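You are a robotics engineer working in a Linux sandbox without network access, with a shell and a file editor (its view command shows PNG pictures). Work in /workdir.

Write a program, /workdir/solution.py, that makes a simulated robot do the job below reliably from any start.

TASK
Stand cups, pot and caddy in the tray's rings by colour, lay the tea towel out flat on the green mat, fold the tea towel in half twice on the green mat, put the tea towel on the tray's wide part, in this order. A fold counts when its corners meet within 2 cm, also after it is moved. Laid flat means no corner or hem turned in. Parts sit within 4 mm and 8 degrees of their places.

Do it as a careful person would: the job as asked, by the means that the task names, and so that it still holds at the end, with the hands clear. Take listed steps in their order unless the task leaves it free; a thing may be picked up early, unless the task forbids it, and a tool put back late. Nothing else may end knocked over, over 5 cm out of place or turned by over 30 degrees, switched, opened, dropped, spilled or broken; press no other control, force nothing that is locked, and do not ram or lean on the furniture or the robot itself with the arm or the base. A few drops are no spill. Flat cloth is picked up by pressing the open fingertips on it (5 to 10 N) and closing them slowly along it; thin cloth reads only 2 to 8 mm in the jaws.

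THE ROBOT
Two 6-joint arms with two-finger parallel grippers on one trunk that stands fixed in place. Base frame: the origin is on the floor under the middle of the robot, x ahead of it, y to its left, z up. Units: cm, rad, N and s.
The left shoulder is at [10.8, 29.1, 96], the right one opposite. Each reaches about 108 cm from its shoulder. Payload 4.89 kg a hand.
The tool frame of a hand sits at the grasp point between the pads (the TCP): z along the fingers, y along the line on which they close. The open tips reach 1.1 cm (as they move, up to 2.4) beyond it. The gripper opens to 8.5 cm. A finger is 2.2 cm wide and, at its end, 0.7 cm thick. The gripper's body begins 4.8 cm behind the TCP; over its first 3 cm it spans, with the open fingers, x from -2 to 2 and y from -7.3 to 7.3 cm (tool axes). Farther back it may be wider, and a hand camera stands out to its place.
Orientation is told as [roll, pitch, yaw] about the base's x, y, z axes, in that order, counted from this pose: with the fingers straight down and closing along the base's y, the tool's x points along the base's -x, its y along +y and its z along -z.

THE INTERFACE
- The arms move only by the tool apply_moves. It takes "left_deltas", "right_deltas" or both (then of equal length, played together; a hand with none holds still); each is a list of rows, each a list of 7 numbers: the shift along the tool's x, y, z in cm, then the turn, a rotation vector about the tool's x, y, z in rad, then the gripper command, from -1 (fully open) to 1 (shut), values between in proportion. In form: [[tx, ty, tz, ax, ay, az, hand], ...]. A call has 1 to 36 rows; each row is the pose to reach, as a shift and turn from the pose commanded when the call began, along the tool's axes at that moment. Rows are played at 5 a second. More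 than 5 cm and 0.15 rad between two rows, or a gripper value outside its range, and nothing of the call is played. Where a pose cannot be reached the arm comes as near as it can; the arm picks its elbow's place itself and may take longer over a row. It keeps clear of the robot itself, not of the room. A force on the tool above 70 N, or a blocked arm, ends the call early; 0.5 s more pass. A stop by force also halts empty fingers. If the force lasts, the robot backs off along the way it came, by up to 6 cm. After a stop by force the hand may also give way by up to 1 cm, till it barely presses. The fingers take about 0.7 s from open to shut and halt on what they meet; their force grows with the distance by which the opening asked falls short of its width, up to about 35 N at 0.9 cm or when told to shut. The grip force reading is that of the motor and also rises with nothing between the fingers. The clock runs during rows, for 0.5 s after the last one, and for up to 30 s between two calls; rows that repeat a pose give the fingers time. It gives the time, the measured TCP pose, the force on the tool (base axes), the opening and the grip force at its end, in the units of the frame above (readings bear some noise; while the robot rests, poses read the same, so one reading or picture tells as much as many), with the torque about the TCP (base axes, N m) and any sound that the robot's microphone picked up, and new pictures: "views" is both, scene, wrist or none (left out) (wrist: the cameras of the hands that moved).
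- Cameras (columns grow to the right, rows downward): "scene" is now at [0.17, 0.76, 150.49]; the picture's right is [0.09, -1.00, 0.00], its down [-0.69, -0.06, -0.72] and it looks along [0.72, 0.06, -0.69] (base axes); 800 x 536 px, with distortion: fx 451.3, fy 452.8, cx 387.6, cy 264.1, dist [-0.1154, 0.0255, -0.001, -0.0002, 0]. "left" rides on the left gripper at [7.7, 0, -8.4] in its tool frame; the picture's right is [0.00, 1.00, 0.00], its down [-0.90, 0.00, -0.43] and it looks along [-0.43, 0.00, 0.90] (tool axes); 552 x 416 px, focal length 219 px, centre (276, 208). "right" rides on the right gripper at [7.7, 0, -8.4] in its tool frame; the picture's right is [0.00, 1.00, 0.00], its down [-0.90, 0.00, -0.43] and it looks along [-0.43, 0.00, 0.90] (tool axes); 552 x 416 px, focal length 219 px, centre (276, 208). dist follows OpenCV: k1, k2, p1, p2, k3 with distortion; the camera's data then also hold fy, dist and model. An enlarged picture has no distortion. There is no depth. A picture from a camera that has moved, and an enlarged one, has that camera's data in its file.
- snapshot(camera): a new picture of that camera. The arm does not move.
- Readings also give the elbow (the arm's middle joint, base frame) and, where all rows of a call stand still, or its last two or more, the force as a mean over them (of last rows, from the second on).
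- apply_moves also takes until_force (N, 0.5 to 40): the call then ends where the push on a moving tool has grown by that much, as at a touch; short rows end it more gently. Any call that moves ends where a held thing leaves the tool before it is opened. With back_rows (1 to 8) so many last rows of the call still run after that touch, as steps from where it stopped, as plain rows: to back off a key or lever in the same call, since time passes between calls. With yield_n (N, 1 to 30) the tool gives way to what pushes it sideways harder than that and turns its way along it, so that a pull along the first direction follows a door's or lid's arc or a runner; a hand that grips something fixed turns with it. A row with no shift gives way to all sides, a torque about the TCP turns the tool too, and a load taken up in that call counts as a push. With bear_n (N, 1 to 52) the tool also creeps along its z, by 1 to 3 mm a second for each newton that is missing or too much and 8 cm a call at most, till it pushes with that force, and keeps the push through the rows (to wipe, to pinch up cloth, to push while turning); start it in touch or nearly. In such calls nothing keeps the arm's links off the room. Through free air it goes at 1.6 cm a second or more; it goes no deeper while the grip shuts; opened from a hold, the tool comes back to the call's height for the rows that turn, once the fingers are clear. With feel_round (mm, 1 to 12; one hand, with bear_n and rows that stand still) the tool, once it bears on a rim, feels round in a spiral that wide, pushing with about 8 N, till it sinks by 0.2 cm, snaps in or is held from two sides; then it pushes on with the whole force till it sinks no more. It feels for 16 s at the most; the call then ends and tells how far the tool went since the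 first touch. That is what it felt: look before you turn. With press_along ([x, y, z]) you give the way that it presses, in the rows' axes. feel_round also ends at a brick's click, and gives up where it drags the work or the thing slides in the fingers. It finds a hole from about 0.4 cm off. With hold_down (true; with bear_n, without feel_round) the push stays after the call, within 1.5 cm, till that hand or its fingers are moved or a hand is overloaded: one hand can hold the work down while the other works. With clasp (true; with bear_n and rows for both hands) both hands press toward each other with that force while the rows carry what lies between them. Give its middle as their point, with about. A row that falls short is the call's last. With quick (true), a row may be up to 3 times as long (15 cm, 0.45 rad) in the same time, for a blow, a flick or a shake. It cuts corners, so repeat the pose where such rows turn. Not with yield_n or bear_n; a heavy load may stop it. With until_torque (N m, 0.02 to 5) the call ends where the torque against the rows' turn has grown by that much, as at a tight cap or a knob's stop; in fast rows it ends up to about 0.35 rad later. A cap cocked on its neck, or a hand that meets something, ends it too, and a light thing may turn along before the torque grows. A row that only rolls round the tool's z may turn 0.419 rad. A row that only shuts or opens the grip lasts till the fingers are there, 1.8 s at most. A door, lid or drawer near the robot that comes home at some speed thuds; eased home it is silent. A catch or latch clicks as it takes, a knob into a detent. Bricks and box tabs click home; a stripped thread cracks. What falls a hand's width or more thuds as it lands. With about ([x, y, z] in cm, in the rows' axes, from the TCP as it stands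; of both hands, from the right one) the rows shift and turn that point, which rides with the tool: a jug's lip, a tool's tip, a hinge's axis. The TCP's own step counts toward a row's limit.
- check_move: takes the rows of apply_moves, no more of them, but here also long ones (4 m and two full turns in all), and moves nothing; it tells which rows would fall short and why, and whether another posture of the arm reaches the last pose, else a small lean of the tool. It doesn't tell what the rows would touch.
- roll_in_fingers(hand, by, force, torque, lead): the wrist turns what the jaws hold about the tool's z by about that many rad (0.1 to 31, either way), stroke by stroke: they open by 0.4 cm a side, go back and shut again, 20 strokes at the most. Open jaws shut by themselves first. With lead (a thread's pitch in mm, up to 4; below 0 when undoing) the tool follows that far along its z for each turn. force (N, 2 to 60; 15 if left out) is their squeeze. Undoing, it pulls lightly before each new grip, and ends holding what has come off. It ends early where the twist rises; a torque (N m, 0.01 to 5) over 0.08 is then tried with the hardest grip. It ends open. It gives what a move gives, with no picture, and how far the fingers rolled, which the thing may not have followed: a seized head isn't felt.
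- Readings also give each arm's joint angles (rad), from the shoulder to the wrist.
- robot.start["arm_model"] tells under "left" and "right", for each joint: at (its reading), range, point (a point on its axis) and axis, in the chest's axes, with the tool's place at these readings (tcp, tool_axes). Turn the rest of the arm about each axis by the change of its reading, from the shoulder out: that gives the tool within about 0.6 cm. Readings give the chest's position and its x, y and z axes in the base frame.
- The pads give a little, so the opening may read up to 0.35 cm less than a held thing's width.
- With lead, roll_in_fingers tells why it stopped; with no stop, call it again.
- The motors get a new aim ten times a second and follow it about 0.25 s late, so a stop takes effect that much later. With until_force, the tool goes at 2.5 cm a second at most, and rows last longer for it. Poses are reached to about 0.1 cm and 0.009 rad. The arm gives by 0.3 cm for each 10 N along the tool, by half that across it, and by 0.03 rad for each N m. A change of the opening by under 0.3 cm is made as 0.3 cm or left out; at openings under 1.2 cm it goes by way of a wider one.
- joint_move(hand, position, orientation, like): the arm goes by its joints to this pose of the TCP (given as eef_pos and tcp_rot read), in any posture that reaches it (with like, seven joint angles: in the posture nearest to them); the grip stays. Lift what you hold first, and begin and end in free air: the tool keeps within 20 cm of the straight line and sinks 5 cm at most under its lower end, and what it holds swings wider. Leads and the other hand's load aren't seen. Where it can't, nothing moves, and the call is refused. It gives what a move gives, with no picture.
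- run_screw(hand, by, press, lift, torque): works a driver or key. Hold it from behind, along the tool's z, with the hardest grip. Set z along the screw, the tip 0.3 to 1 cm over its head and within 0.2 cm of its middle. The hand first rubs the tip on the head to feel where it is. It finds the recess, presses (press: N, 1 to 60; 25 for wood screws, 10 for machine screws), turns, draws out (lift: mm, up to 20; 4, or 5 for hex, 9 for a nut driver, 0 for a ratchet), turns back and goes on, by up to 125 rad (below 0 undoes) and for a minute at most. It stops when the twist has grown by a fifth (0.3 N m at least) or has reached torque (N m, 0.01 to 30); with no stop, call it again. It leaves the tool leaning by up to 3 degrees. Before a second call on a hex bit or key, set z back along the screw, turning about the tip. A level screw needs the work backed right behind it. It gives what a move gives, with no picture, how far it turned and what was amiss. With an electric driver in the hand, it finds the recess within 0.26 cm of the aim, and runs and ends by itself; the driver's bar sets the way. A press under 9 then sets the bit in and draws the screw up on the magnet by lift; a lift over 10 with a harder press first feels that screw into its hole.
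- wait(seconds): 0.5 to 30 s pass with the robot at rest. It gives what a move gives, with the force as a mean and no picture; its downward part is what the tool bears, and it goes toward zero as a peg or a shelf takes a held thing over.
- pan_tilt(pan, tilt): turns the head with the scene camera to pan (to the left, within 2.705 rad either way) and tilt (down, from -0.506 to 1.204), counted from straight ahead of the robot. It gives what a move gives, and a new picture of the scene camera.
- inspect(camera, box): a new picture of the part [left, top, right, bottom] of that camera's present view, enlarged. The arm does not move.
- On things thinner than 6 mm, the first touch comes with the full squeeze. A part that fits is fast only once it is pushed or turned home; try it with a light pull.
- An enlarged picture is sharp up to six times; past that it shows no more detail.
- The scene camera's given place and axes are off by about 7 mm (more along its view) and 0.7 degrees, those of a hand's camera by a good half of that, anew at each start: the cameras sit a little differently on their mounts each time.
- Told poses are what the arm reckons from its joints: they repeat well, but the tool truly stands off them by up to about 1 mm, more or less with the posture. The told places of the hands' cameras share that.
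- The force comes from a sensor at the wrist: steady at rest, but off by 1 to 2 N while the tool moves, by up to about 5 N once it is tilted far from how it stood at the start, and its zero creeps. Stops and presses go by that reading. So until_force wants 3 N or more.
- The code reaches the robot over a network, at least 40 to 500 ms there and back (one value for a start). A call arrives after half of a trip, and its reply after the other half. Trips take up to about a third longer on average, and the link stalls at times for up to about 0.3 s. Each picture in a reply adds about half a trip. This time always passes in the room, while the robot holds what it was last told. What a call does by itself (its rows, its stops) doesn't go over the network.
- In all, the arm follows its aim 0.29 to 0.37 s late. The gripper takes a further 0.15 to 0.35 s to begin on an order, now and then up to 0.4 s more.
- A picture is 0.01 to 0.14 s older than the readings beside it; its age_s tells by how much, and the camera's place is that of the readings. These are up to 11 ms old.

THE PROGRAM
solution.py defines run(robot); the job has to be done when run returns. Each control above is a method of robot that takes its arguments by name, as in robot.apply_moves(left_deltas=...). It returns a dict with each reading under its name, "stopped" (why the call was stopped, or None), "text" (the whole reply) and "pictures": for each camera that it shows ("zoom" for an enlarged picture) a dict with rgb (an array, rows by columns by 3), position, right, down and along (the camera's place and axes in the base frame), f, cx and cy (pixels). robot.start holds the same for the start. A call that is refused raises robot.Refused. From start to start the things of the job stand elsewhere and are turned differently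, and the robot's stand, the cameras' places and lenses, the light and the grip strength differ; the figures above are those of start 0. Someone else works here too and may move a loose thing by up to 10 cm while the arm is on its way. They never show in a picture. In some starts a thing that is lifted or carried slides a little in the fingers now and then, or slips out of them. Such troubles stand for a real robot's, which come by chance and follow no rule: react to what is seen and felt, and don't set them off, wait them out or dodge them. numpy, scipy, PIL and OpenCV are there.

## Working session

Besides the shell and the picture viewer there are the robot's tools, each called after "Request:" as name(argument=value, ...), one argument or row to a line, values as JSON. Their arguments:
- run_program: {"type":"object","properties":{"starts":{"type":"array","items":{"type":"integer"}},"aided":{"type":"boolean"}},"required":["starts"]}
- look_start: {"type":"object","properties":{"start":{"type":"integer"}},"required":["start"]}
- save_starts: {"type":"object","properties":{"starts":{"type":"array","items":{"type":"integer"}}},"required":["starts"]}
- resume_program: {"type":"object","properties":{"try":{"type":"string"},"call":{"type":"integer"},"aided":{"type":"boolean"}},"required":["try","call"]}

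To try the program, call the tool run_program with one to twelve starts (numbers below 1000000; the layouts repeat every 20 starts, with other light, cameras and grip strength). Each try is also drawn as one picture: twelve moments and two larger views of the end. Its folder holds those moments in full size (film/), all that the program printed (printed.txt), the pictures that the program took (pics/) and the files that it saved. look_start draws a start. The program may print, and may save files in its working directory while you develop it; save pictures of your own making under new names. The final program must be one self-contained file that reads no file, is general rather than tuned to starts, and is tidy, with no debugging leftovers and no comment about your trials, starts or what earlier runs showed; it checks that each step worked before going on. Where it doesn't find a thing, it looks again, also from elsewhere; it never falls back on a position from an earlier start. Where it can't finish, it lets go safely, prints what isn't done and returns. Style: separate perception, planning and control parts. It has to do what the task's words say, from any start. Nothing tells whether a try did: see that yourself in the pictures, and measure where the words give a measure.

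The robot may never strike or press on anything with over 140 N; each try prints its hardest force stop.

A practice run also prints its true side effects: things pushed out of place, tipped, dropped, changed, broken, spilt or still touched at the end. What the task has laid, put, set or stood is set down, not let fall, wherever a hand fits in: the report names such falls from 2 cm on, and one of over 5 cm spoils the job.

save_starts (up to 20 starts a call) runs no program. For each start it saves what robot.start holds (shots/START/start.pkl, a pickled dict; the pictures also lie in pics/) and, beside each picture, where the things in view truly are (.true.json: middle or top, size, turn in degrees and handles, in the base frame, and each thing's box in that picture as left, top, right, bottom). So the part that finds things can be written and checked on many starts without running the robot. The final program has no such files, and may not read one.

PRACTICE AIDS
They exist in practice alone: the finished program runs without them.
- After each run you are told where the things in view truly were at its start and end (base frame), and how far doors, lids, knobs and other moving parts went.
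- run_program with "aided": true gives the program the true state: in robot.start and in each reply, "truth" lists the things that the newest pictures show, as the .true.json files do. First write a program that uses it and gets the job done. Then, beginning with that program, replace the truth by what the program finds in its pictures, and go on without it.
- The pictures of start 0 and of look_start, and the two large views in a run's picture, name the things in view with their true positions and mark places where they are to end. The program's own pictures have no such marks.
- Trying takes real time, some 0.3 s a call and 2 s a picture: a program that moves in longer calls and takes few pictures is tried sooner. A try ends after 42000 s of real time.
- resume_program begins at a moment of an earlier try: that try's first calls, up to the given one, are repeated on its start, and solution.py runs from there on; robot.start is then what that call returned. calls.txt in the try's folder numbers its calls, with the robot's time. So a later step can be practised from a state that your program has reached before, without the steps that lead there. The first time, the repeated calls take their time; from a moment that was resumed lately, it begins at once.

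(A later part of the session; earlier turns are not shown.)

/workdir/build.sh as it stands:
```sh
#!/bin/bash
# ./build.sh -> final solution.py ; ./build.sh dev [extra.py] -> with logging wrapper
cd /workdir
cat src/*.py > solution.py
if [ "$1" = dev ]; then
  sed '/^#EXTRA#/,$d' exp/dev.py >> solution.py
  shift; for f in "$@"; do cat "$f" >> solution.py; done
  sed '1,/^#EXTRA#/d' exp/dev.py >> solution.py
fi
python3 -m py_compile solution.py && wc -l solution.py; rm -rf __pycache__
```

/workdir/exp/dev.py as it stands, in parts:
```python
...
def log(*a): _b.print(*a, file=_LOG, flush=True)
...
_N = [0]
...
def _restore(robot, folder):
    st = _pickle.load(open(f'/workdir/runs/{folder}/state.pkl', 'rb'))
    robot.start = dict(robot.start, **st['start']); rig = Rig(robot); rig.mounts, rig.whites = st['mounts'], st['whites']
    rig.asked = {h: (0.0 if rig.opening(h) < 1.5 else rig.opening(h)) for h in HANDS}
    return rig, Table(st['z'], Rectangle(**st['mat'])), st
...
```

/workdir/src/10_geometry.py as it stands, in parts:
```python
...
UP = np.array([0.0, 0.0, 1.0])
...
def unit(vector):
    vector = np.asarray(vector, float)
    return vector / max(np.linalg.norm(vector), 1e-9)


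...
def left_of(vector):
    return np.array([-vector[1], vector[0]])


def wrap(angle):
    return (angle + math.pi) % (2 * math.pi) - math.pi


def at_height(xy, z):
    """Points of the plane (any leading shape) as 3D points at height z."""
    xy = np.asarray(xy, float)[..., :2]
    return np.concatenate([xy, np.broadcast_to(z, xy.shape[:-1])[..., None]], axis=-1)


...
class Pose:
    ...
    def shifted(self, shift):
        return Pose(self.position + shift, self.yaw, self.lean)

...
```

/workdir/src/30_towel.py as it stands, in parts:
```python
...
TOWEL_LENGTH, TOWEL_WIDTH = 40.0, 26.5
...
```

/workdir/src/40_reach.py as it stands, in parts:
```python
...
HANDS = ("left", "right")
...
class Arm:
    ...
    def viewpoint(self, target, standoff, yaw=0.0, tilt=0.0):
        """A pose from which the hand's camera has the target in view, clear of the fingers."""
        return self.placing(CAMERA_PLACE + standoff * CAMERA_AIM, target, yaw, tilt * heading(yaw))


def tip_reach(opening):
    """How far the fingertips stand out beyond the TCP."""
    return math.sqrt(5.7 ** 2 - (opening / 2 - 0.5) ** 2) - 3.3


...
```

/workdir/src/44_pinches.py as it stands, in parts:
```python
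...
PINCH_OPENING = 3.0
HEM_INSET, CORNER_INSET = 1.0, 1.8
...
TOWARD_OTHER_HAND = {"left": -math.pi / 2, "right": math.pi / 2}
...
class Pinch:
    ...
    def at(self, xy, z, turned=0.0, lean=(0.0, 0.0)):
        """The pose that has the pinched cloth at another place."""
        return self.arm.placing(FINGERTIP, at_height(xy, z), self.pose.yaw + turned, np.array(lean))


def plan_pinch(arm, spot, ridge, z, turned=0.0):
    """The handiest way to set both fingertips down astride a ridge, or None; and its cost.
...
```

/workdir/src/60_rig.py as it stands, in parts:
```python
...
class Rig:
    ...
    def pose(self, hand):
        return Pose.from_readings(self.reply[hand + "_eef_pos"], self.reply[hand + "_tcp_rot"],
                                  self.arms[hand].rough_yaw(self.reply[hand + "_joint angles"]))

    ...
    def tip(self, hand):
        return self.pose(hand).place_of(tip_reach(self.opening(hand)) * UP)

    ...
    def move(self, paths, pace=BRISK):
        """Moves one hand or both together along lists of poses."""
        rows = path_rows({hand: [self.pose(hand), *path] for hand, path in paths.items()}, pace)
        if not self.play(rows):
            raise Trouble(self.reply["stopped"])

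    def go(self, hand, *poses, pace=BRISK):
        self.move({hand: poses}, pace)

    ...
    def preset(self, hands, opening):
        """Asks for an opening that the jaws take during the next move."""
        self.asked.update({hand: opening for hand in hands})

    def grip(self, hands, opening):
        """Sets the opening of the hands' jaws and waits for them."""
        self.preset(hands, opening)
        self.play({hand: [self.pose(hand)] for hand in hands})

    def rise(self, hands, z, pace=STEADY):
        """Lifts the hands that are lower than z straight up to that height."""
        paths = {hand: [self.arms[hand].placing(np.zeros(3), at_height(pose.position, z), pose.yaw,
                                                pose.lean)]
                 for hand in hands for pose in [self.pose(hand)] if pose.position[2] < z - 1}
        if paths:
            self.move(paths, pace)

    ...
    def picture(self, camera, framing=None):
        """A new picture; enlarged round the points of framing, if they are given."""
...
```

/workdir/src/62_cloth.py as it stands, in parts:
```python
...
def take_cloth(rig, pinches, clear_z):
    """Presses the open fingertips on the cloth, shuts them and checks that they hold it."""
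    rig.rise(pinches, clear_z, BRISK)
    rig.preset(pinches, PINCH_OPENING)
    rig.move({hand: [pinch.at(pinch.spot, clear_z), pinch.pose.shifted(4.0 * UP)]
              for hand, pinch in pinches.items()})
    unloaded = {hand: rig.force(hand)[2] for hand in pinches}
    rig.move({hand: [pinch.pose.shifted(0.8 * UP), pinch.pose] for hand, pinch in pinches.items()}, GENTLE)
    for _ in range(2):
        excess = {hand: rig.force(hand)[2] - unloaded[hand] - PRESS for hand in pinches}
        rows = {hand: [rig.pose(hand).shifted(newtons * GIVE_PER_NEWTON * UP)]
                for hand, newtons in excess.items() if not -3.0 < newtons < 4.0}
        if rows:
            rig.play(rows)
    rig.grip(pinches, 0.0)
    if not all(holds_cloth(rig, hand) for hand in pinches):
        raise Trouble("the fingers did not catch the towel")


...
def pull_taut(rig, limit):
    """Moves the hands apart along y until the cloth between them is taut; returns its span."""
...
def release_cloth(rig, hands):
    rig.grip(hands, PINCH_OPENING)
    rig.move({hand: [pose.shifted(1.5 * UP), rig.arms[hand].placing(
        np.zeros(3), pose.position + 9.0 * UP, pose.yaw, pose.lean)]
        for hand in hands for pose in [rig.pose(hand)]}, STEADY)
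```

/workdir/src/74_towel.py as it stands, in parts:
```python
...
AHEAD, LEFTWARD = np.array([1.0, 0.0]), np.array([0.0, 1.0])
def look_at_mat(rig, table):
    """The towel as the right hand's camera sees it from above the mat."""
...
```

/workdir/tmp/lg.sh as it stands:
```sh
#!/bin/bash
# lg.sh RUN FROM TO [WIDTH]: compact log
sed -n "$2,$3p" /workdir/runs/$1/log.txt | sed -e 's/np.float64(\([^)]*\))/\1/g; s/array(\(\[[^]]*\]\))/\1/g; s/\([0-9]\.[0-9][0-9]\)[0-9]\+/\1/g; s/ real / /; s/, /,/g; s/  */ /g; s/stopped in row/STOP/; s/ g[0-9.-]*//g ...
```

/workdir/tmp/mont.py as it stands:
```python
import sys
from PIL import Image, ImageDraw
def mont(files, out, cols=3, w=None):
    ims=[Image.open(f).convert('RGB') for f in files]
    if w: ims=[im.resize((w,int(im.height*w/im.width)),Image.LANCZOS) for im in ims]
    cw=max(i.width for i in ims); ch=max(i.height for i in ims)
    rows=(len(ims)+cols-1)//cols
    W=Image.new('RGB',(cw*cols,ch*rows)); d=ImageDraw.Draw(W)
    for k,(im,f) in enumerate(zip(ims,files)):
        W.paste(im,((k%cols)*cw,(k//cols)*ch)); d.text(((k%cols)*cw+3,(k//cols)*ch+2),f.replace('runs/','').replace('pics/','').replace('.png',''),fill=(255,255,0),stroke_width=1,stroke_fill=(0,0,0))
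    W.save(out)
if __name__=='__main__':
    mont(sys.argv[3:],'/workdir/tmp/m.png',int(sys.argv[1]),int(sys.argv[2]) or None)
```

View /workdir/tmp/m.png

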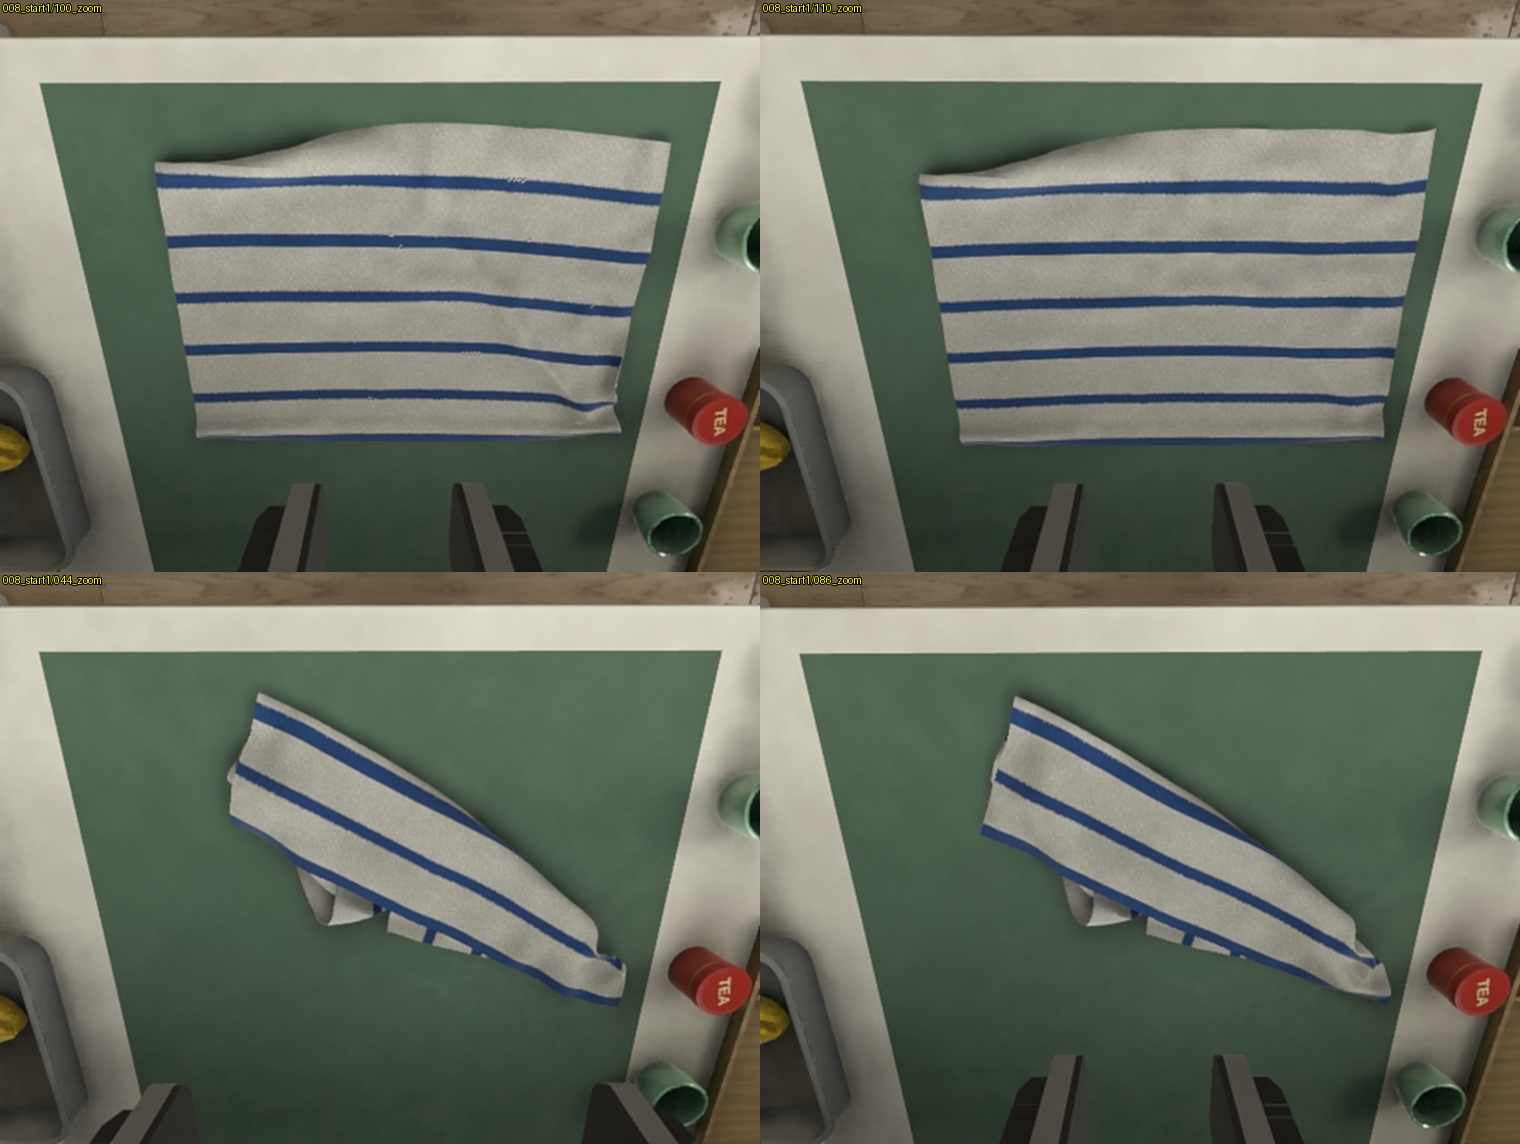

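```bash
cd /workdir; cat > exp/x2.py <<'E'
def shot(rig, cam, target, r=6.0, name=None):
    pts = np.array(target) + r * np.array([[1,1,0],[-1,-1,0],[1,-1,0],[-1,1,0],[0,0,.8]])
    p = rig.picture(cam, pts)
    _N[0] += 1; cv2.imwrite(f's{_N[0]:02d}_{name}.png', p['rgb'][..., ::-1])
def run(robot):
    rig, table, st = _restore(robot, '008_start1'); CAP[0] = 1500
    z = table.z
    tw = look_at_mat(rig, table)
    o = tw.outline; hem = o[(abs(o[:, 1] + 8) < 1) & (o[:, 0] > 75)][:, 0].mean(); log('hem', hem)
    T = np.array([hem - 1, -8, z])
    rig.preset(['right'], 8.5)
    rig.go('right', rig.arms['right'].viewpoint(T + (0, 0, 1), 30.0, math.pi / 2, 0.85))
    shot(rig, 'right', T, 6, 'before')
    for name, inset, opening in (('straddle', 1.0, 3.0), ('deep', 3.0, 4.0)):
        p, _ = plan_pinch(rig.arms['left'], np.array([hem - inset, -8.0]), np.array([0, -1.0]), z)
        dz = tip_reach(opening) - tip_reach(3.0)
        rig.preset(['left'], opening)
        rig.go('left', p.pose.shifted(10 * UP), p.pose.shifted(3 * UP))
        rig.go('left', p.pose.shifted((dz - 0.15) * UP), pace=1.0)
        shot(rig, 'right', T, 5, name + '_press')
        rig.grip(['left'], 0.0)
        shot(rig, 'right', T, 5, name + '_shut')
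        rig.go('left', p.pose.shifted(5 * UP), pace=2.0)
        shot(rig, 'right', T + (0, 0, 2), 5, name + '_lift')
        rig.go('left', p.pose.shifted(np.array([1.0, 0, 0.6])), pace=2.0)
        rig.grip(['left'], 3.0)
        shot(rig, 'right', T, 5, name + '_open')
        rig.go('left', p.pose.shifted(np.array([1.0, 0, 10])), pace=2.0)
        shot(rig, 'right', T, 5, name + '_after')
E
./build.sh dev exp/x2.py; sed -n 80,88p runs/008_start1/calls.txt | cut -c1-150
```

```text
1740 solution.py
80 158.5 s apply_moves
81 160.4 s apply_moves
82 161.4 s apply_moves
83 162.9 s apply_moves
84 164.8 s apply_moves
85 166.9 s apply_moves
86 170.4 s apply_moves
87 170.4 s inspect
88 174.5 s apply_moves
```

Request:
resume_program(
  try="008_start1",
  call=85,
  aided=true,
)

```text
start 1: the program ran to its end; ended at 208 s after 29 calls; force stops 0; side effects: none; picture: runs/009_start1/film.png
truly, at the start (base frame, cm): tea tray middle [89.1, 35.4, 73.0], turned -1.0 degrees; small tea cup middle [64.2, 16.4, 74.6], turned -98.0 degrees; small tea cup middle [93.2, 15.1, 74.6], turned 136.0 degrees; sugar pot middle [53.0, 20.7, 74.8], turned 40.0 degrees; tea caddy middle [80.2, 15.9, 74.8], turned 12.0 degrees; tea towel middle [62.6, 38.7, 73.8], its own corners [[67.2, 50.2, 72.1], [59.4, 44.7, 72.1], [65.4, 24.5, 72.1], [63.4, 33.5, 75.0]], 22% lying open; green mat top [79.0, -15.2, 72.0], turned -90.0 degrees; tray's wide part top [92.9, 35.3, 72.6], turned -1.0 degrees
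truly, at the end (base frame, cm): tea tray middle [89.1, 35.4, 73.0], turned -1.0 degrees; small tea cup middle [64.2, 16.4, 74.6], turned -98.0 degrees; small tea cup middle [93.2, 15.1, 74.6], turned 136.0 degrees; sugar pot middle [53.0, 20.7, 74.8], turned 40.0 degrees; tea caddy middle [80.2, 15.9, 74.8], turned 12.0 degrees; tea towel middle [73.7, -11.8, 72.4], its own corners [[88.7, 8.6, 72.4], [59.6, 8.9, 72.1], [63.4, -31.7, 72.1], [87.3, -32.7, 72.1]], 89% lying open; green mat top [79.0, -15.2, 72.0], turned -90.0 degrees; tray's wide part top [92.9, 35.3, 72.6], turned -1.0 degrees; shirt basket middle [86.7, -61.7, 74.7], turned -90.0 degrees; yellow t-shirt middle [87.2, -62.8, 75.8], its own corners (two of the hem, then the upper outer ends) [[85.0, -65.8, 72.5], [86.0, -60.0, 72.5], [84.0, -53.4, 72.5], [91.6, -67.8, 72.5]], the middle of its top edge [87.7, -59.3, 78.4], 17% lying open; folded yellow t-shirt middle [63.8, -61.4, 75.1], turned 1.0 degrees
```

```bash
cd /workdir; tmp/lg.sh 009_start1 1 60 150; python3 tmp/mont.py 4 400 runs/009_start1/s*.png
```

```text
 1 986 t 170.6 n14 l [57.95,33.83,96.0] [-0.01 -0.01 -0.6 ] F[-0.8,-0.3,-0.5] w3.0 r [66.75,-15.39,113.99] [ 0. -0.01 0.01] F[0.3,-0.2,0.0] w3.05 
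 2 pic right towel [[85.0,9.8,72.5],[56.2,8.7,72.1],[62.5,-33.1,72.2],[85.2,-33.7,72.2]] 0.95 74.0
 > look_at_mat ('top1 area 1236','[ 70.98 -12.19] 44.5 x 29.3 dir 91 dent 3.1')
hem 85.57
 3 996 t 175.3 n19 r [84.06,-23.21,87.67] [ 0.04 -0.82 1.51] F[-1.6,-1.1,-0.4] w8.52 
 4 998 t 176.3 n1 r [84.61,-23.27,87.07] [ 0. -0.85 1.57] F[-1.1,-1.5,-0.7] w8.52 
 5 pic right towel [[85.0,9.8,72.5],[56.2,8.7,72.1],[62.5,-33.1,72.2],[85.2,-33.7,72.2]] 0.95 74.0
 6 1008 t 180.2 n15 l [84.55,-7.64,77.3] [-0.01 -0.15 -1.57] F[-0.6,-0.2,-0.2] w3.0 
 7 1013 t 181.9 n5 l [84.56,-7.63,74.58] [ 0. -0.15 -1.57] F[-1.1,-0.2,4.4] w3.0 
 8 pic right towel [[85.0,9.8,72.5],[56.2,8.7,72.1],[62.5,-33.1,72.2],[85.2,-33.7,72.2]] 0.95 74.0
 9 1026 t 183.7 n1 l [84.58,-7.66,74.66] [ 0.01 -0.15 -1.57] F[-1.6,0.2,4.8] w0.0 
 10 pic right towel [[86.6,8.2,72.4],[57.4,9.2,72.1],[63.0,-32.6,72.1],[86.1,-33.3,72.2]] 0.93 74.0
 11 1039 t 185.5 n5 l [84.58,-7.61,79.21] [-0.01 -0.15 -1.57] F[-0.9,-0.1,-1.0] w0.0 
 12 pic right towel [[86.4,8.6,72.4],[57.4,9.2,72.1],[63.0,-32.6,72.1],[86.1,-33.3,72.2]] 0.94 74.0
 13 1046 t 187.3 n5 l [85.52,-7.69,75.19] [ 0. -0.16 -1.57] F[-1.2,-0.1,-0.2] w0.0 
 14 1052 t 188.8 n1 l [85.52,-7.68,75.18] [ 0. -0.15 -1.57] F[-1.0,-0.2,-0.2] w3.0 
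 15 pic right towel [[86.4,8.6,72.4],[57.4,9.2,72.1],[63.0,-32.6,72.1],[86.1,-33.3,72.2]] 0.94 74.0
 16 1058 t 191.1 n7 l [85.49,-7.53,84.49] [ 0. -0.15 -1.57] F[-0.9,-0.4,-0.8] w3.0 
 17 pic right towel [[86.4,8.6,72.4],[57.4,9.2,72.1],[63.0,-32.6,72.1],[86.1,-33.3,72.2]] 0.94 74.0
 18 1063 t 192.7 n4 l [82.69,-7.97,77.47] [-0.01 -0.04 -1.58] F[-0.9,-0.4,0.0] w4.01 
 19 1071 t 194.8 n6 l [82.61,-7.88,74.41] [ 0. -0.05 -1.57] F[-1.9,0.4,5.6] w4.01 
 20 pic right towel [[86.4,8.6,72.5],[57.4,9.2,72.1],[63.0,-32.6,72.1],[86.1,-33.3,72.2]] 0.95 74.0
 21 1119 t 200.6 n1 l [82.62,-7.9,74.57] [ 0.01 -0.05 -1.57] F[0.2,0.5,6.1] w0.24 
 22 pic right towel [[87.9,8.3,72.4],[58.6,8.7,72.1],[63.4,-31.8,72.1],[86.4,-33.5,72.2]] 0.9 74.0
 23 1142 t 202.4 n5 l [82.55,-7.85,79.05] [-0.01 -0.05 -1.57] F[-0.6,0.0,-1.1] w0.24 
 24 pic right towel [[88.5,7.3,72.3],[59.5,9.0,72.1],[63.4,-31.8,72.1],[87.3,-32.5,72.2]] 0.86 77.9
 25 1166 t 204.2 n5 l [83.57,-7.88,75.01] [ 0. -0.06 -1.57] F[-0.7,-0.6,0.4] w0.24 
 26 1179 t 205.5 n1 l [83.57,-7.88,75.01] [ 0. -0.06 -1.57] F[-0.6,-0.4,0.3] w3.05 
 27 pic right towel [[88.7,8.6,72.4],[59.6,8.9,72.1],[63.4,-31.7,72.1],[87.3,-32.7,72.1]] 0.89 74.3
 28 1191 t 207.7 n7 l [83.5,-7.89,84.47] [ 0. -0.05 -1.57] F[-1.1,-0.4,-0.2] w3.05 
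 29 pic right towel [[88.7,8.6,72.4],[59.6,8.9,72.1],[63.4,-31.7,72.1],[87.3,-32.7,72.1]] 0.89 74.3
END 1192
```

View /workdir/tmp/m.png

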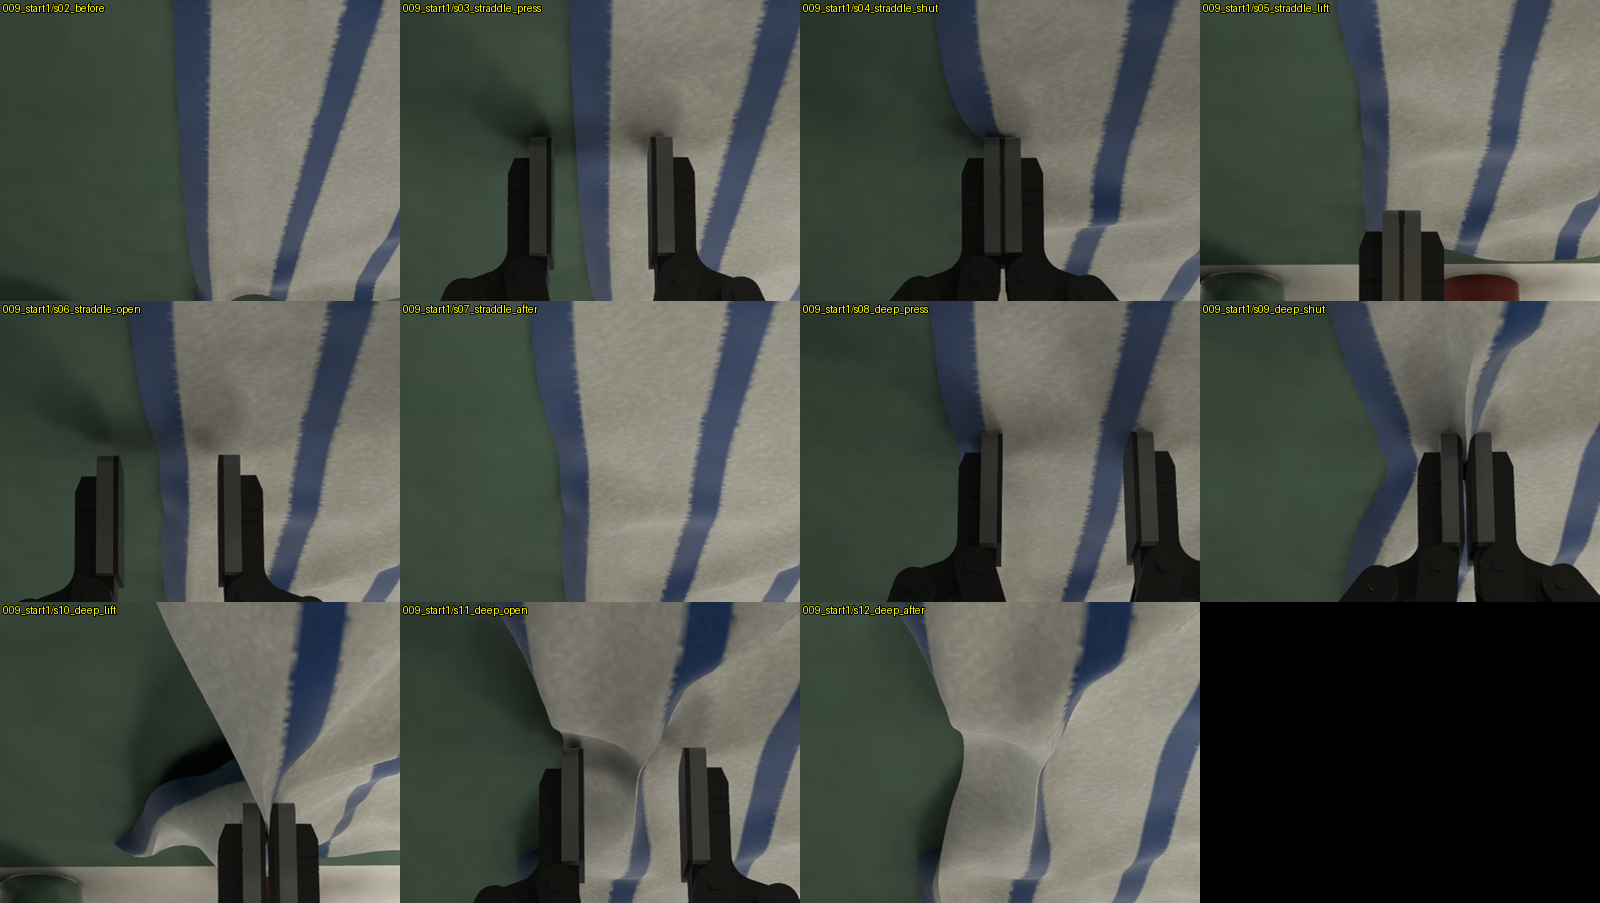

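```bash
cd /workdir
python3 - <<'E'
import cv2, numpy as np
ims=[cv2.imread(f'/workdir/runs/009_start1/{n}.png')[::-1,::-1] for n in ('s09_deep_shut','s10_deep_lift','s12_deep_after')]+[cv2.imread('/workdir/runs/008_start1/pics/030_left.png')[::-1,::-1]]
ims=[cv2.resize(np.clip(i*1.5,0,255).astype(np.uint8),(700,527),interpolation=cv2.INTER_CUBIC) for i in ims]
cv2.imwrite('/workdir/tmp/m.png',np.vstack([np.hstack(ims[:2]),np.hstack(ims[2:])]))
E
```

```text
(no output)
```

View /workdir/tmp/m.png

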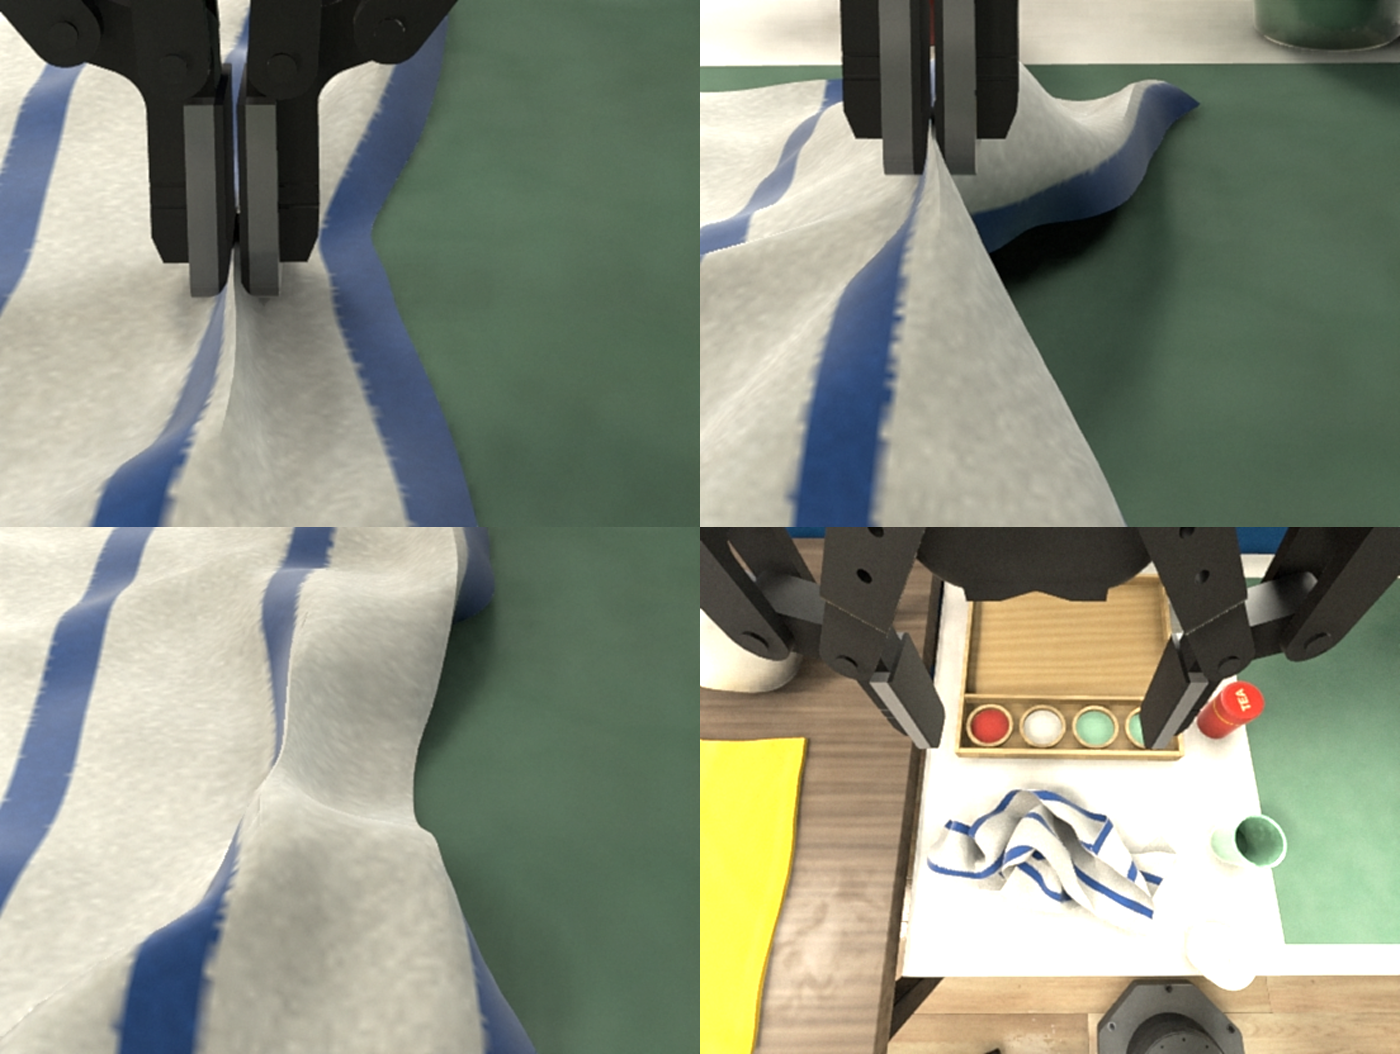

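```bash
cd /workdir
sed -i 's/^TOWEL_LENGTH, TOWEL_WIDTH = .*/TOWEL_LENGTH, TOWEL_WIDTH = 43.5, 29.0/; s/^STRIPE_PITCH, STRIPE_WIDTH = .*/STRIPE_PITCH, STRIPE_WIDTH = 4.83, 1.2/' src/30_towel.py
sed -i 's/^PINCH_OPENING = .*/PINCH_OPENING = 3.5/; s/^HEM_INSET, CORNER_INSET = .*/HEM_INSET, CORNER_INSET = 2.5, 1.9/' src/44_pinches.py
sed -i 's/^PRESS = .*/PRESS = 6.5/; s/if not -3.0 < newtons < 4.0/if not -2.0 < newtons < 3.0/' src/62_cloth.py
cat > exp/xl.py <<'E'
def shot(rig, cam, target, r=6.0, name=None):
    pts = np.array(target) + r * np.array([[1,1,0],[-1,-1,0],[1,-1,0],[-1,1,0],[0,0,.8]])
    p = rig.picture(cam, pts)
    _N[0] += 1; cv2.imwrite(f's{_N[0]:02d}_{name}.png', p['rgb'][::-1, ::-1, ::-1] if cam != 'scene' else p['rgb'][..., ::-1])
def tc(): return np.array(TRUTH['tea towel']['own_corners'])[:, :2]
def hem_pinches(rig, z, cl, cr, inward, ci=CORNER_INSET, hi=HEM_INSET):
    out = {}
    for hand, c, o in (('left', cl, cr), ('right', cr, cl)):
        a = unit(o - c); spot = c + ci * a + hi * left_of(a) * np.sign(left_of(a) @ inward)
        out[hand] = plan_pinch(rig.arms[hand], spot, a, z)[0]
    return out
def both(rig, pinches, stations, pace):
    rig.move({h: [pinches[h].at(s[h][0], s[h][1], wrap(TOWARD_OTHER_HAND[h] - pinches[h].pose.yaw), s[h][2] if len(s[h]) > 2 else (0, 0)) for s in stations] for h in HANDS}, pace)
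def pair(x, y, half, z, lean=(0, 0)): return {h: (np.array([x, y + s * half]), z, lean) for h, s in zip(HANDS, (1, -1))}
E
cat > exp/x3.py <<'E'
def run(robot):
    rig, table, st = _restore(robot, '008_start1'); CAP[0] = 2500
    z = table.z; edge = table.near_x - 4; y = -14.0
    rig.picture('scene'); c = tc()
    P = hem_pinches(rig, z, c[0], c[3], -AHEAD)
    take_cloth(rig, P, z + 10)
    shot(rig, 'right', rig.tip('right'), 5, 'pinched')
    both(rig, P, [pair(80, -12, 19.3, z + 8), pair(62, y, 19.3, z + 29), pair(edge - 5, y, 19.3, z + 29)], 4.0)
    half = pull_taut(rig, 46) / 2 - 0.3
    end = table.near_x + 2.5 + TOWEL_WIDTH - 2.4
    both(rig, P, [pair(edge - 5, y, half, z + 14), pair(edge + 6, y, half, z + 7), pair(end - 4, y, half, z + 3), pair(end, y, half, z + 0.8)], 3.0)
    shot(rig, 'right', rig.tip('right'), 5, 'laid')
    release_cloth(rig, HANDS)
    shot(rig, 'right', at_height(rig.tip('right'), z), 6, 'released')
    look_at_mat(rig, table); c = tc()
    P = hem_pinches(rig, z, c[0], c[3], -AHEAD)
    take_cloth(rig, P, z + 10)
    x0 = P['left'].spot[0]; y = (P['left'].spot[1] + P['right'].spot[1]) / 2; half = (P['left'].spot[1] - P['right'].spot[1]) / 2
    both(rig, P, [pair(x0, y, half, z + 2), pair(x0 - 3, y, half, z + 6), pair(x0 - 10, y, half, z + 10), pair(x0 - 16, y, half, z + 9)], 2.0)
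    shot(rig, 'right', at_height(c[2], z), 10, 'mid'); c = tc()
    def goal(back, h): return {'left': (c[1] + (3.5 + back, -CORNER_INSET), z + h), 'right': (c[2] + (3.5 + back, CORNER_INSET), z + h)}
    both(rig, P, [goal(2.5, 5), goal(0, 1.5)], 1.5)
    shot(rig, 'right', rig.tip('right'), 5, 'down')
    rig.grip(HANDS, PINCH_OPENING)
    shot(rig, 'right', rig.tip('right'), 5, 'open')
    rig.rise(HANDS, z + 10)
    shot(rig, 'right', at_height(rig.tip('right'), z), 6, 'rfold'); shot(rig, 'left', at_height(rig.tip('left'), z), 6, 'lfold')
    look_at_mat(rig, table)
E
./build.sh dev exp/xl.py exp/x3.py
```

```text
1753 solution.py
```

Request:
resume_program(
  try="008_start1",
  call=85,
  aided=true,
)

```text
start 1: the program ran to its end; ended at 224 s after 32 calls; force stops 0; side effects: none; picture: runs/010_start1/film.png
truly, at the start (base frame, cm): tea tray middle [89.1, 35.4, 73.0], turned -1.0 degrees; small tea cup middle [64.2, 16.4, 74.6], turned -98.0 degrees; small tea cup middle [93.2, 15.1, 74.6], turned 136.0 degrees; sugar pot middle [53.0, 20.7, 74.8], turned 40.0 degrees; tea caddy middle [80.2, 15.9, 74.8], turned 12.0 degrees; tea towel middle [62.6, 38.7, 73.8], its own corners [[67.2, 50.2, 72.1], [59.4, 44.7, 72.1], [65.4, 24.5, 72.1], [63.4, 33.5, 75.0]], 22% lying open; green mat top [79.0, -15.2, 72.0], turned -90.0 degrees; tray's wide part top [92.9, 35.3, 72.6], turned -1.0 degrees
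truly, at the end (base frame, cm): tea tray middle [89.1, 35.4, 73.0], turned -1.0 degrees; small tea cup middle [64.2, 16.4, 74.6], turned -98.0 degrees; small tea cup middle [93.2, 15.1, 74.6], turned 136.0 degrees; sugar pot middle [53.0, 20.7, 74.8], turned 40.0 degrees; tea caddy middle [80.2, 15.9, 74.8], turned 12.0 degrees; tea towel middle [62.9, -15.1, 72.6], its own corners [[62.9, 6.6, 72.3], [57.9, 6.2, 72.1], [58.9, -36.9, 72.1], [63.9, -36.1, 72.4]], 33% lying open; green mat top [79.0, -15.2, 72.0], turned -90.0 degrees; tray's wide part top [92.9, 35.3, 72.6], turned -1.0 degrees
```

```bash
cd /workdir; tmp/lg.sh 010_start1 1 60 170 | cut -c1-170; python3 tmp/mont.py 4 400 runs/010_start1/s*.png runs/010_start1/top*.png
```

```text
 1 pic scene towel [[85.0,9.8,72.5],[56.2,8.7,72.1],[62.5,-33.1,72.2],[85.2,-33.7,72.2]] 0.95 74.0
 2 28 t 170.0 n10 l [82.47,7.82,78.26] [ 0. -0.01 -1.57] F[-0.2,0.0,-0.3] w3.48 r [82.72,-31.86,78.29] [-0.01 0.01 1.58] F[0.0,0.2,0.2] w3.53 
 3 40 t 172.0 n6 l [82.44,7.91,74.49] [ 0. 0. -1.56] F[-0.8,-0.1,1.8] w3.53 r [82.67,-31.75,74.49] [-0.01 -0. 1.58] F[-1.1,0.0,2.9] w3.55 
 4 47 t 172.9 n1 l [82.44,7.91,74.48] [ 0. 0. -1.56] F[-1.2,-0.2,3.7] w3.53 r [82.67,-31.75,74.48] [-0.01 -0. 1.58] F[-1.3,0.2,5.1] w3.55 
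 5 57 t 173.8 n1 l [82.45,7.91,74.47] [ 0. 0. -1.56] F[-1.8,0.4,5.6] w3.53 
 6 151 t 179.6 n1 l [82.52,7.85,74.55] [ 0. 0. -1.56] F[-1.8,-1.7,7.3] w0.24 r [82.77,-31.74,74.62] [-0. -0. 1.58] F[-0.5,0.4,8.2] w0.29 
 7 pic right towel [[83.1,9.9,72.1],[57.4,9.1,72.1],[63.0,-33.1,72.1],[84.2,-33.7,72.1]] 0.89 74.0
 8 216 t 183.8 n17 l [43.99,5.45,103.12] [-0.01 0. -1.57] F[-0.4,0.2,-0.8] w0.24 r [43.86,-33.34,103.13] [ 0. -0. 1.57] F[0.0,0.0,-0.4] w0.29 
 9 238 t 185.4 n15 l [44.01,6.05,103.08] [-0.01 0. -1.57] F[-0.8,-1.8,-0.9] w0.24 r [43.88,-33.84,103.06] [ 0.01 -0.01 1.57] F[-0.2,2.1,-0.3] w0.29 STOP 6 (right hand): t
 > pull_taut 39.88
 10 320 t 190.5 n22 l [82.01,5.44,75.27] [ 0. -0. -1.58] F[-1.0,-0.5,0.5] w0.24 r [81.99,-33.73,75.23] [0. 0. 1.57] F[-0.8,0.4,0.3] w0.29 
 11 pic right towel [[81.9,7.4,72.1],[56.7,7.3,72.1],[56.7,-36.2,72.1],[80.7,-35.5,72.1]] 0.89 74.2
 12 342 t 192.1 n1 l [82.0,5.43,75.29] [ 0. -0. -1.58] F[-1.0,-0.3,-0.1] w3.53 r [81.97,-33.75,75.25] [0. 0. 1.58] F[-0.5,0.5,0.3] w3.48 
 13 354 t 193.8 n5 l [82.0,5.44,84.32] [ 0. -0. -1.58] F[-0.8,-0.4,-1.0] w3.53 r [82.04,-33.7,84.21] [-0. 0. 1.58] F[-0.6,0.0,-0.2] w3.48 
 14 pic right towel [[81.7,7.5,72.1],[56.7,7.3,72.1],[56.7,-36.2,72.1],[80.7,-35.6,72.1]] 0.89 74.0
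 15 367 t 197.4 n14 l [57.85,33.69,96.06] [ 0. 0. -0.6] F[-0.6,-0.3,0.1] w3.53 r [67.0,-15.18,114.15] [ 0. 0. -0.] F[0.1,-0.1,-0.1] w3.48 
 16 pic right towel [[81.7,7.5,72.1],[56.7,7.3,72.1],[56.7,-36.2,72.1],[80.7,-35.6,72.1]] 0.89 74.0
 > look_at_mat ('top4 area 1171','[ 69.97 -14.29] 43.9 x 27.9 dir 90 dent 1.2')
 17 388 t 201.5 n16 l [79.19,5.68,78.29] [-0. -0. -1.59] F[-0.5,-0.3,0.0] w3.53 r [78.34,-33.66,78.33] [-0. -0. 1.55] F[-0.1,0.0,0.2] w3.48 
 18 404 t 203.4 n6 l [79.19,5.68,74.48] [-0. 0.01 -1.6 ] F[-0.2,0.1,2.3] w3.53 r [78.25,-33.69,74.52] [0. 0.01 1.55] F[-0.4,0.4,3.6] w3.48 
 19 417 t 204.3 n1 l [79.16,5.68,74.47] [-0. 0.01 -1.6 ] F[0.6,0.2,3.4] w3.53 r [78.26,-33.69,74.51] [0. 0.01 1.55] F[-1.2,0.0,5.4] w3.48 
 20 428 t 205.2 n1 l [79.18,5.68,74.46] [-0. 0.01 -1.6 ] F[-1.3,0.2,6.0] w3.53 
 21 510 t 210.9 n1 l [79.22,5.62,74.56] [ 0.01 0. -1.6 ] F[-1.8,-0.1,7.3] w0.36 r [78.24,-33.71,74.61] [-0.01 0.01 1.55] F[1.4,0.2,6.0] w0.17 
 22 553 t 214.4 n14 l [63.13,5.66,83.1] [-0. 0. -1.57] F[-0.2,-0.2,-0.1] w0.24 r [63.21,-33.65,83.15] [ 0.01 -0. 1.57] F[0.3,0.8,0.3] w0.17 
 23 pic right towel [[62.5,7.8,77.3],[58.2,6.9,72.1],[58.9,-36.6,72.1],[64.9,-35.4,74.1]] 0.34 81.8
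 24 575 t 216.8 n8 l [61.71,4.93,75.78] [-0. 0. -1.57] F[-0.2,-0.1,-0.4] w0.24 r [62.42,-34.68,75.8] [ 0. -0. 1.57] F[0.2,0.5,0.8] w0.17 
 25 pic right towel [[62.6,6.7,72.3],[57.9,6.2,72.1],[58.9,-36.9,72.1],[64.1,-36.1,72.4]] 0.33 74.7
 26 587 t 218.2 n1 l [61.71,4.93,75.78] [-0. 0. -1.57] F[-0.4,0.0,-0.3] w3.53 r [62.42,-34.67,75.81] [ 0. -0. 1.57] F[0.1,0.1,0.8] w3.48 
 27 pic right towel [[62.9,6.6,72.3],[57.9,6.2,72.1],[58.9,-36.9,72.1],[64.0,-36.1,72.4]] 0.33 74.6
 28 598 t 220.0 n5 l [61.7,4.94,82.09] [-0. 0. -1.57] F[-0.4,-0.3,-0.7] w3.53 r [62.4,-34.67,82.06] [ 0. -0. 1.57] F[-0.2,0.3,-0.4] w3.48 
 29 pic right towel [[62.9,6.6,72.3],[57.9,6.2,72.1],[58.9,-36.9,72.1],[63.9,-36.1,72.4]] 0.33 74.6
 30 pic left towel [[62.9,6.6,72.3],[57.9,6.2,72.1],[58.9,-36.9,72.1],[63.9,-36.1,72.4]] 0.33 74.6
 31 610 t 223.7 n14 l [57.73,33.81,95.93] [-0.01 -0.01 -0.6 ] F[-0.4,-0.3,-0.5] w3.53 r [66.92,-15.21,114.11] [-0. 0. 0.] F[-0.3,0.1,-0.1] w3.48 
 32 pic right towel [[62.9,6.6,72.3],[57.9,6.2,72.1],[58.9,-36.9,72.1],[63.9,-36.1,72.4]] 0.33 74.6
 > look_at_mat ('top10 area 408','[ 62.71 -14.72] 45.3 x 9.6 dir 91 dent 1.7')
END 611
```

View /workdir/tmp/m.png

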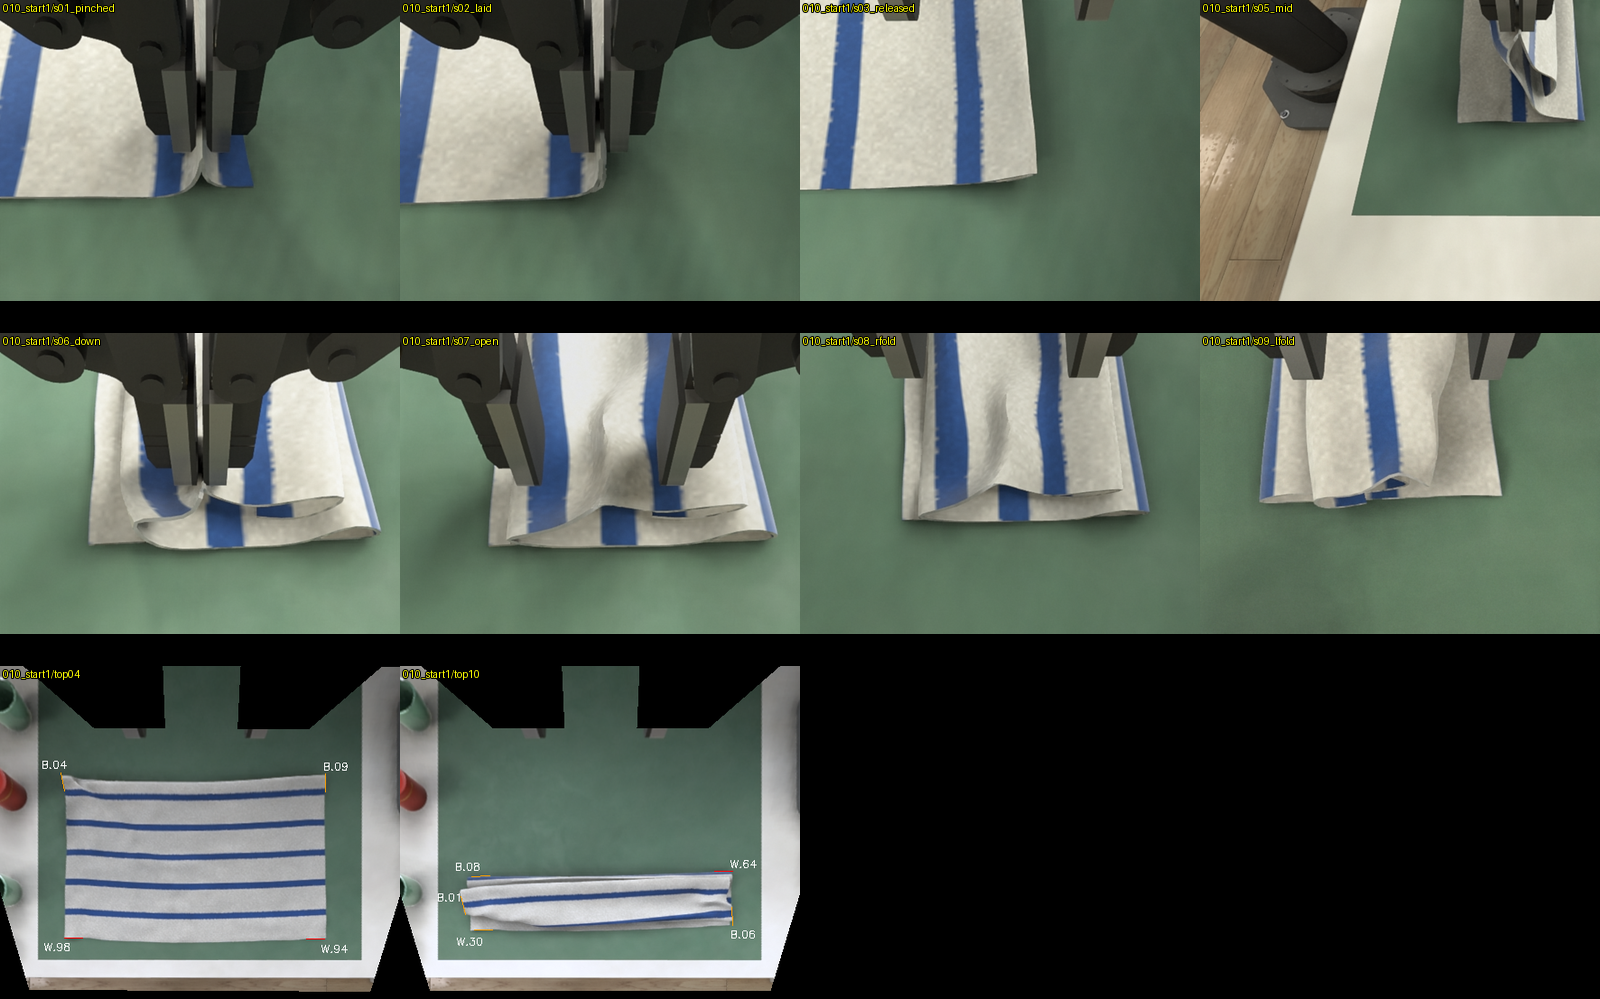

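```bash
cd /workdir
cat > exp/x3.py <<'E'
def run(robot):
    rig, table, st = _restore(robot, '008_start1'); CAP[0] = 2500
    z = table.z; edge = table.near_x - 4; y = -14.0
    rig.picture('scene'); c = tc()
    P = hem_pinches(rig, z, c[0], c[3], -AHEAD)
    take_cloth(rig, P, z + 10)
    both(rig, P, [pair(80, -12, 19.3, z + 8), pair(62, y, 19.3, z + 27), pair(edge - 5, y, 19.3, z + 27)], 4.0)
    half = pull_taut(rig, 46) / 2 - 0.2
    end = table.near_x + 4.5 + 24.2
    both(rig, P, [pair(edge - 5, y, half, z + 14), pair(edge + 6, y, half, z + 8), pair(end - 3.5, y, half, z + 6.5)], 3.0)
    both(rig, P, [pair(end - 3.0, y, half, z + 3), pair(end - 0.5, y, half, z + 0.4)], 1.5)
    shot(rig, 'right', rig.tip('right'), 5, 'laid')
    release_cloth(rig, HANDS)
    shot(rig, 'right', at_height(rig.tip('right'), z), 6, 'released')
    look_at_mat(rig, table); c = tc()
    P = hem_pinches(rig, z, c[1], c[2], AHEAD)
    take_cloth(rig, P, z + 10)
    shot(rig, 'right', rig.tip('right'), 5, 'pinched')
    def st(dx, h): return {k: (P[k].spot + (dx, 0), z + h) for k in HANDS}
    both(rig, P, [st(1.0, 3.0), st(4.8, 7.3), st(9.7, 9.4), st(14.0, 7.3)], 2.0)
    shot(rig, 'right', at_height(rig.tip('right'), z + 3), 9, 'mid')
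    both(rig, P, [st(17.2, 4.0), st(19.3, 0.8)], 1.5)
    shot(rig, 'right', rig.tip('right'), 6, 'down')
    rig.grip(HANDS, 6.0)
    shot(rig, 'right', rig.tip('right'), 6, 'open')
    rig.rise(HANDS, z + 10)
    shot(rig, 'right', at_height(rig.tip('right'), z), 7, 'rfold'); shot(rig, 'left', at_height(rig.tip('left'), z), 7, 'lfold')
    look_at_mat(rig, table)
E
./build.sh dev exp/xl.py exp/x3.py
```

```text
1753 solution.py
```

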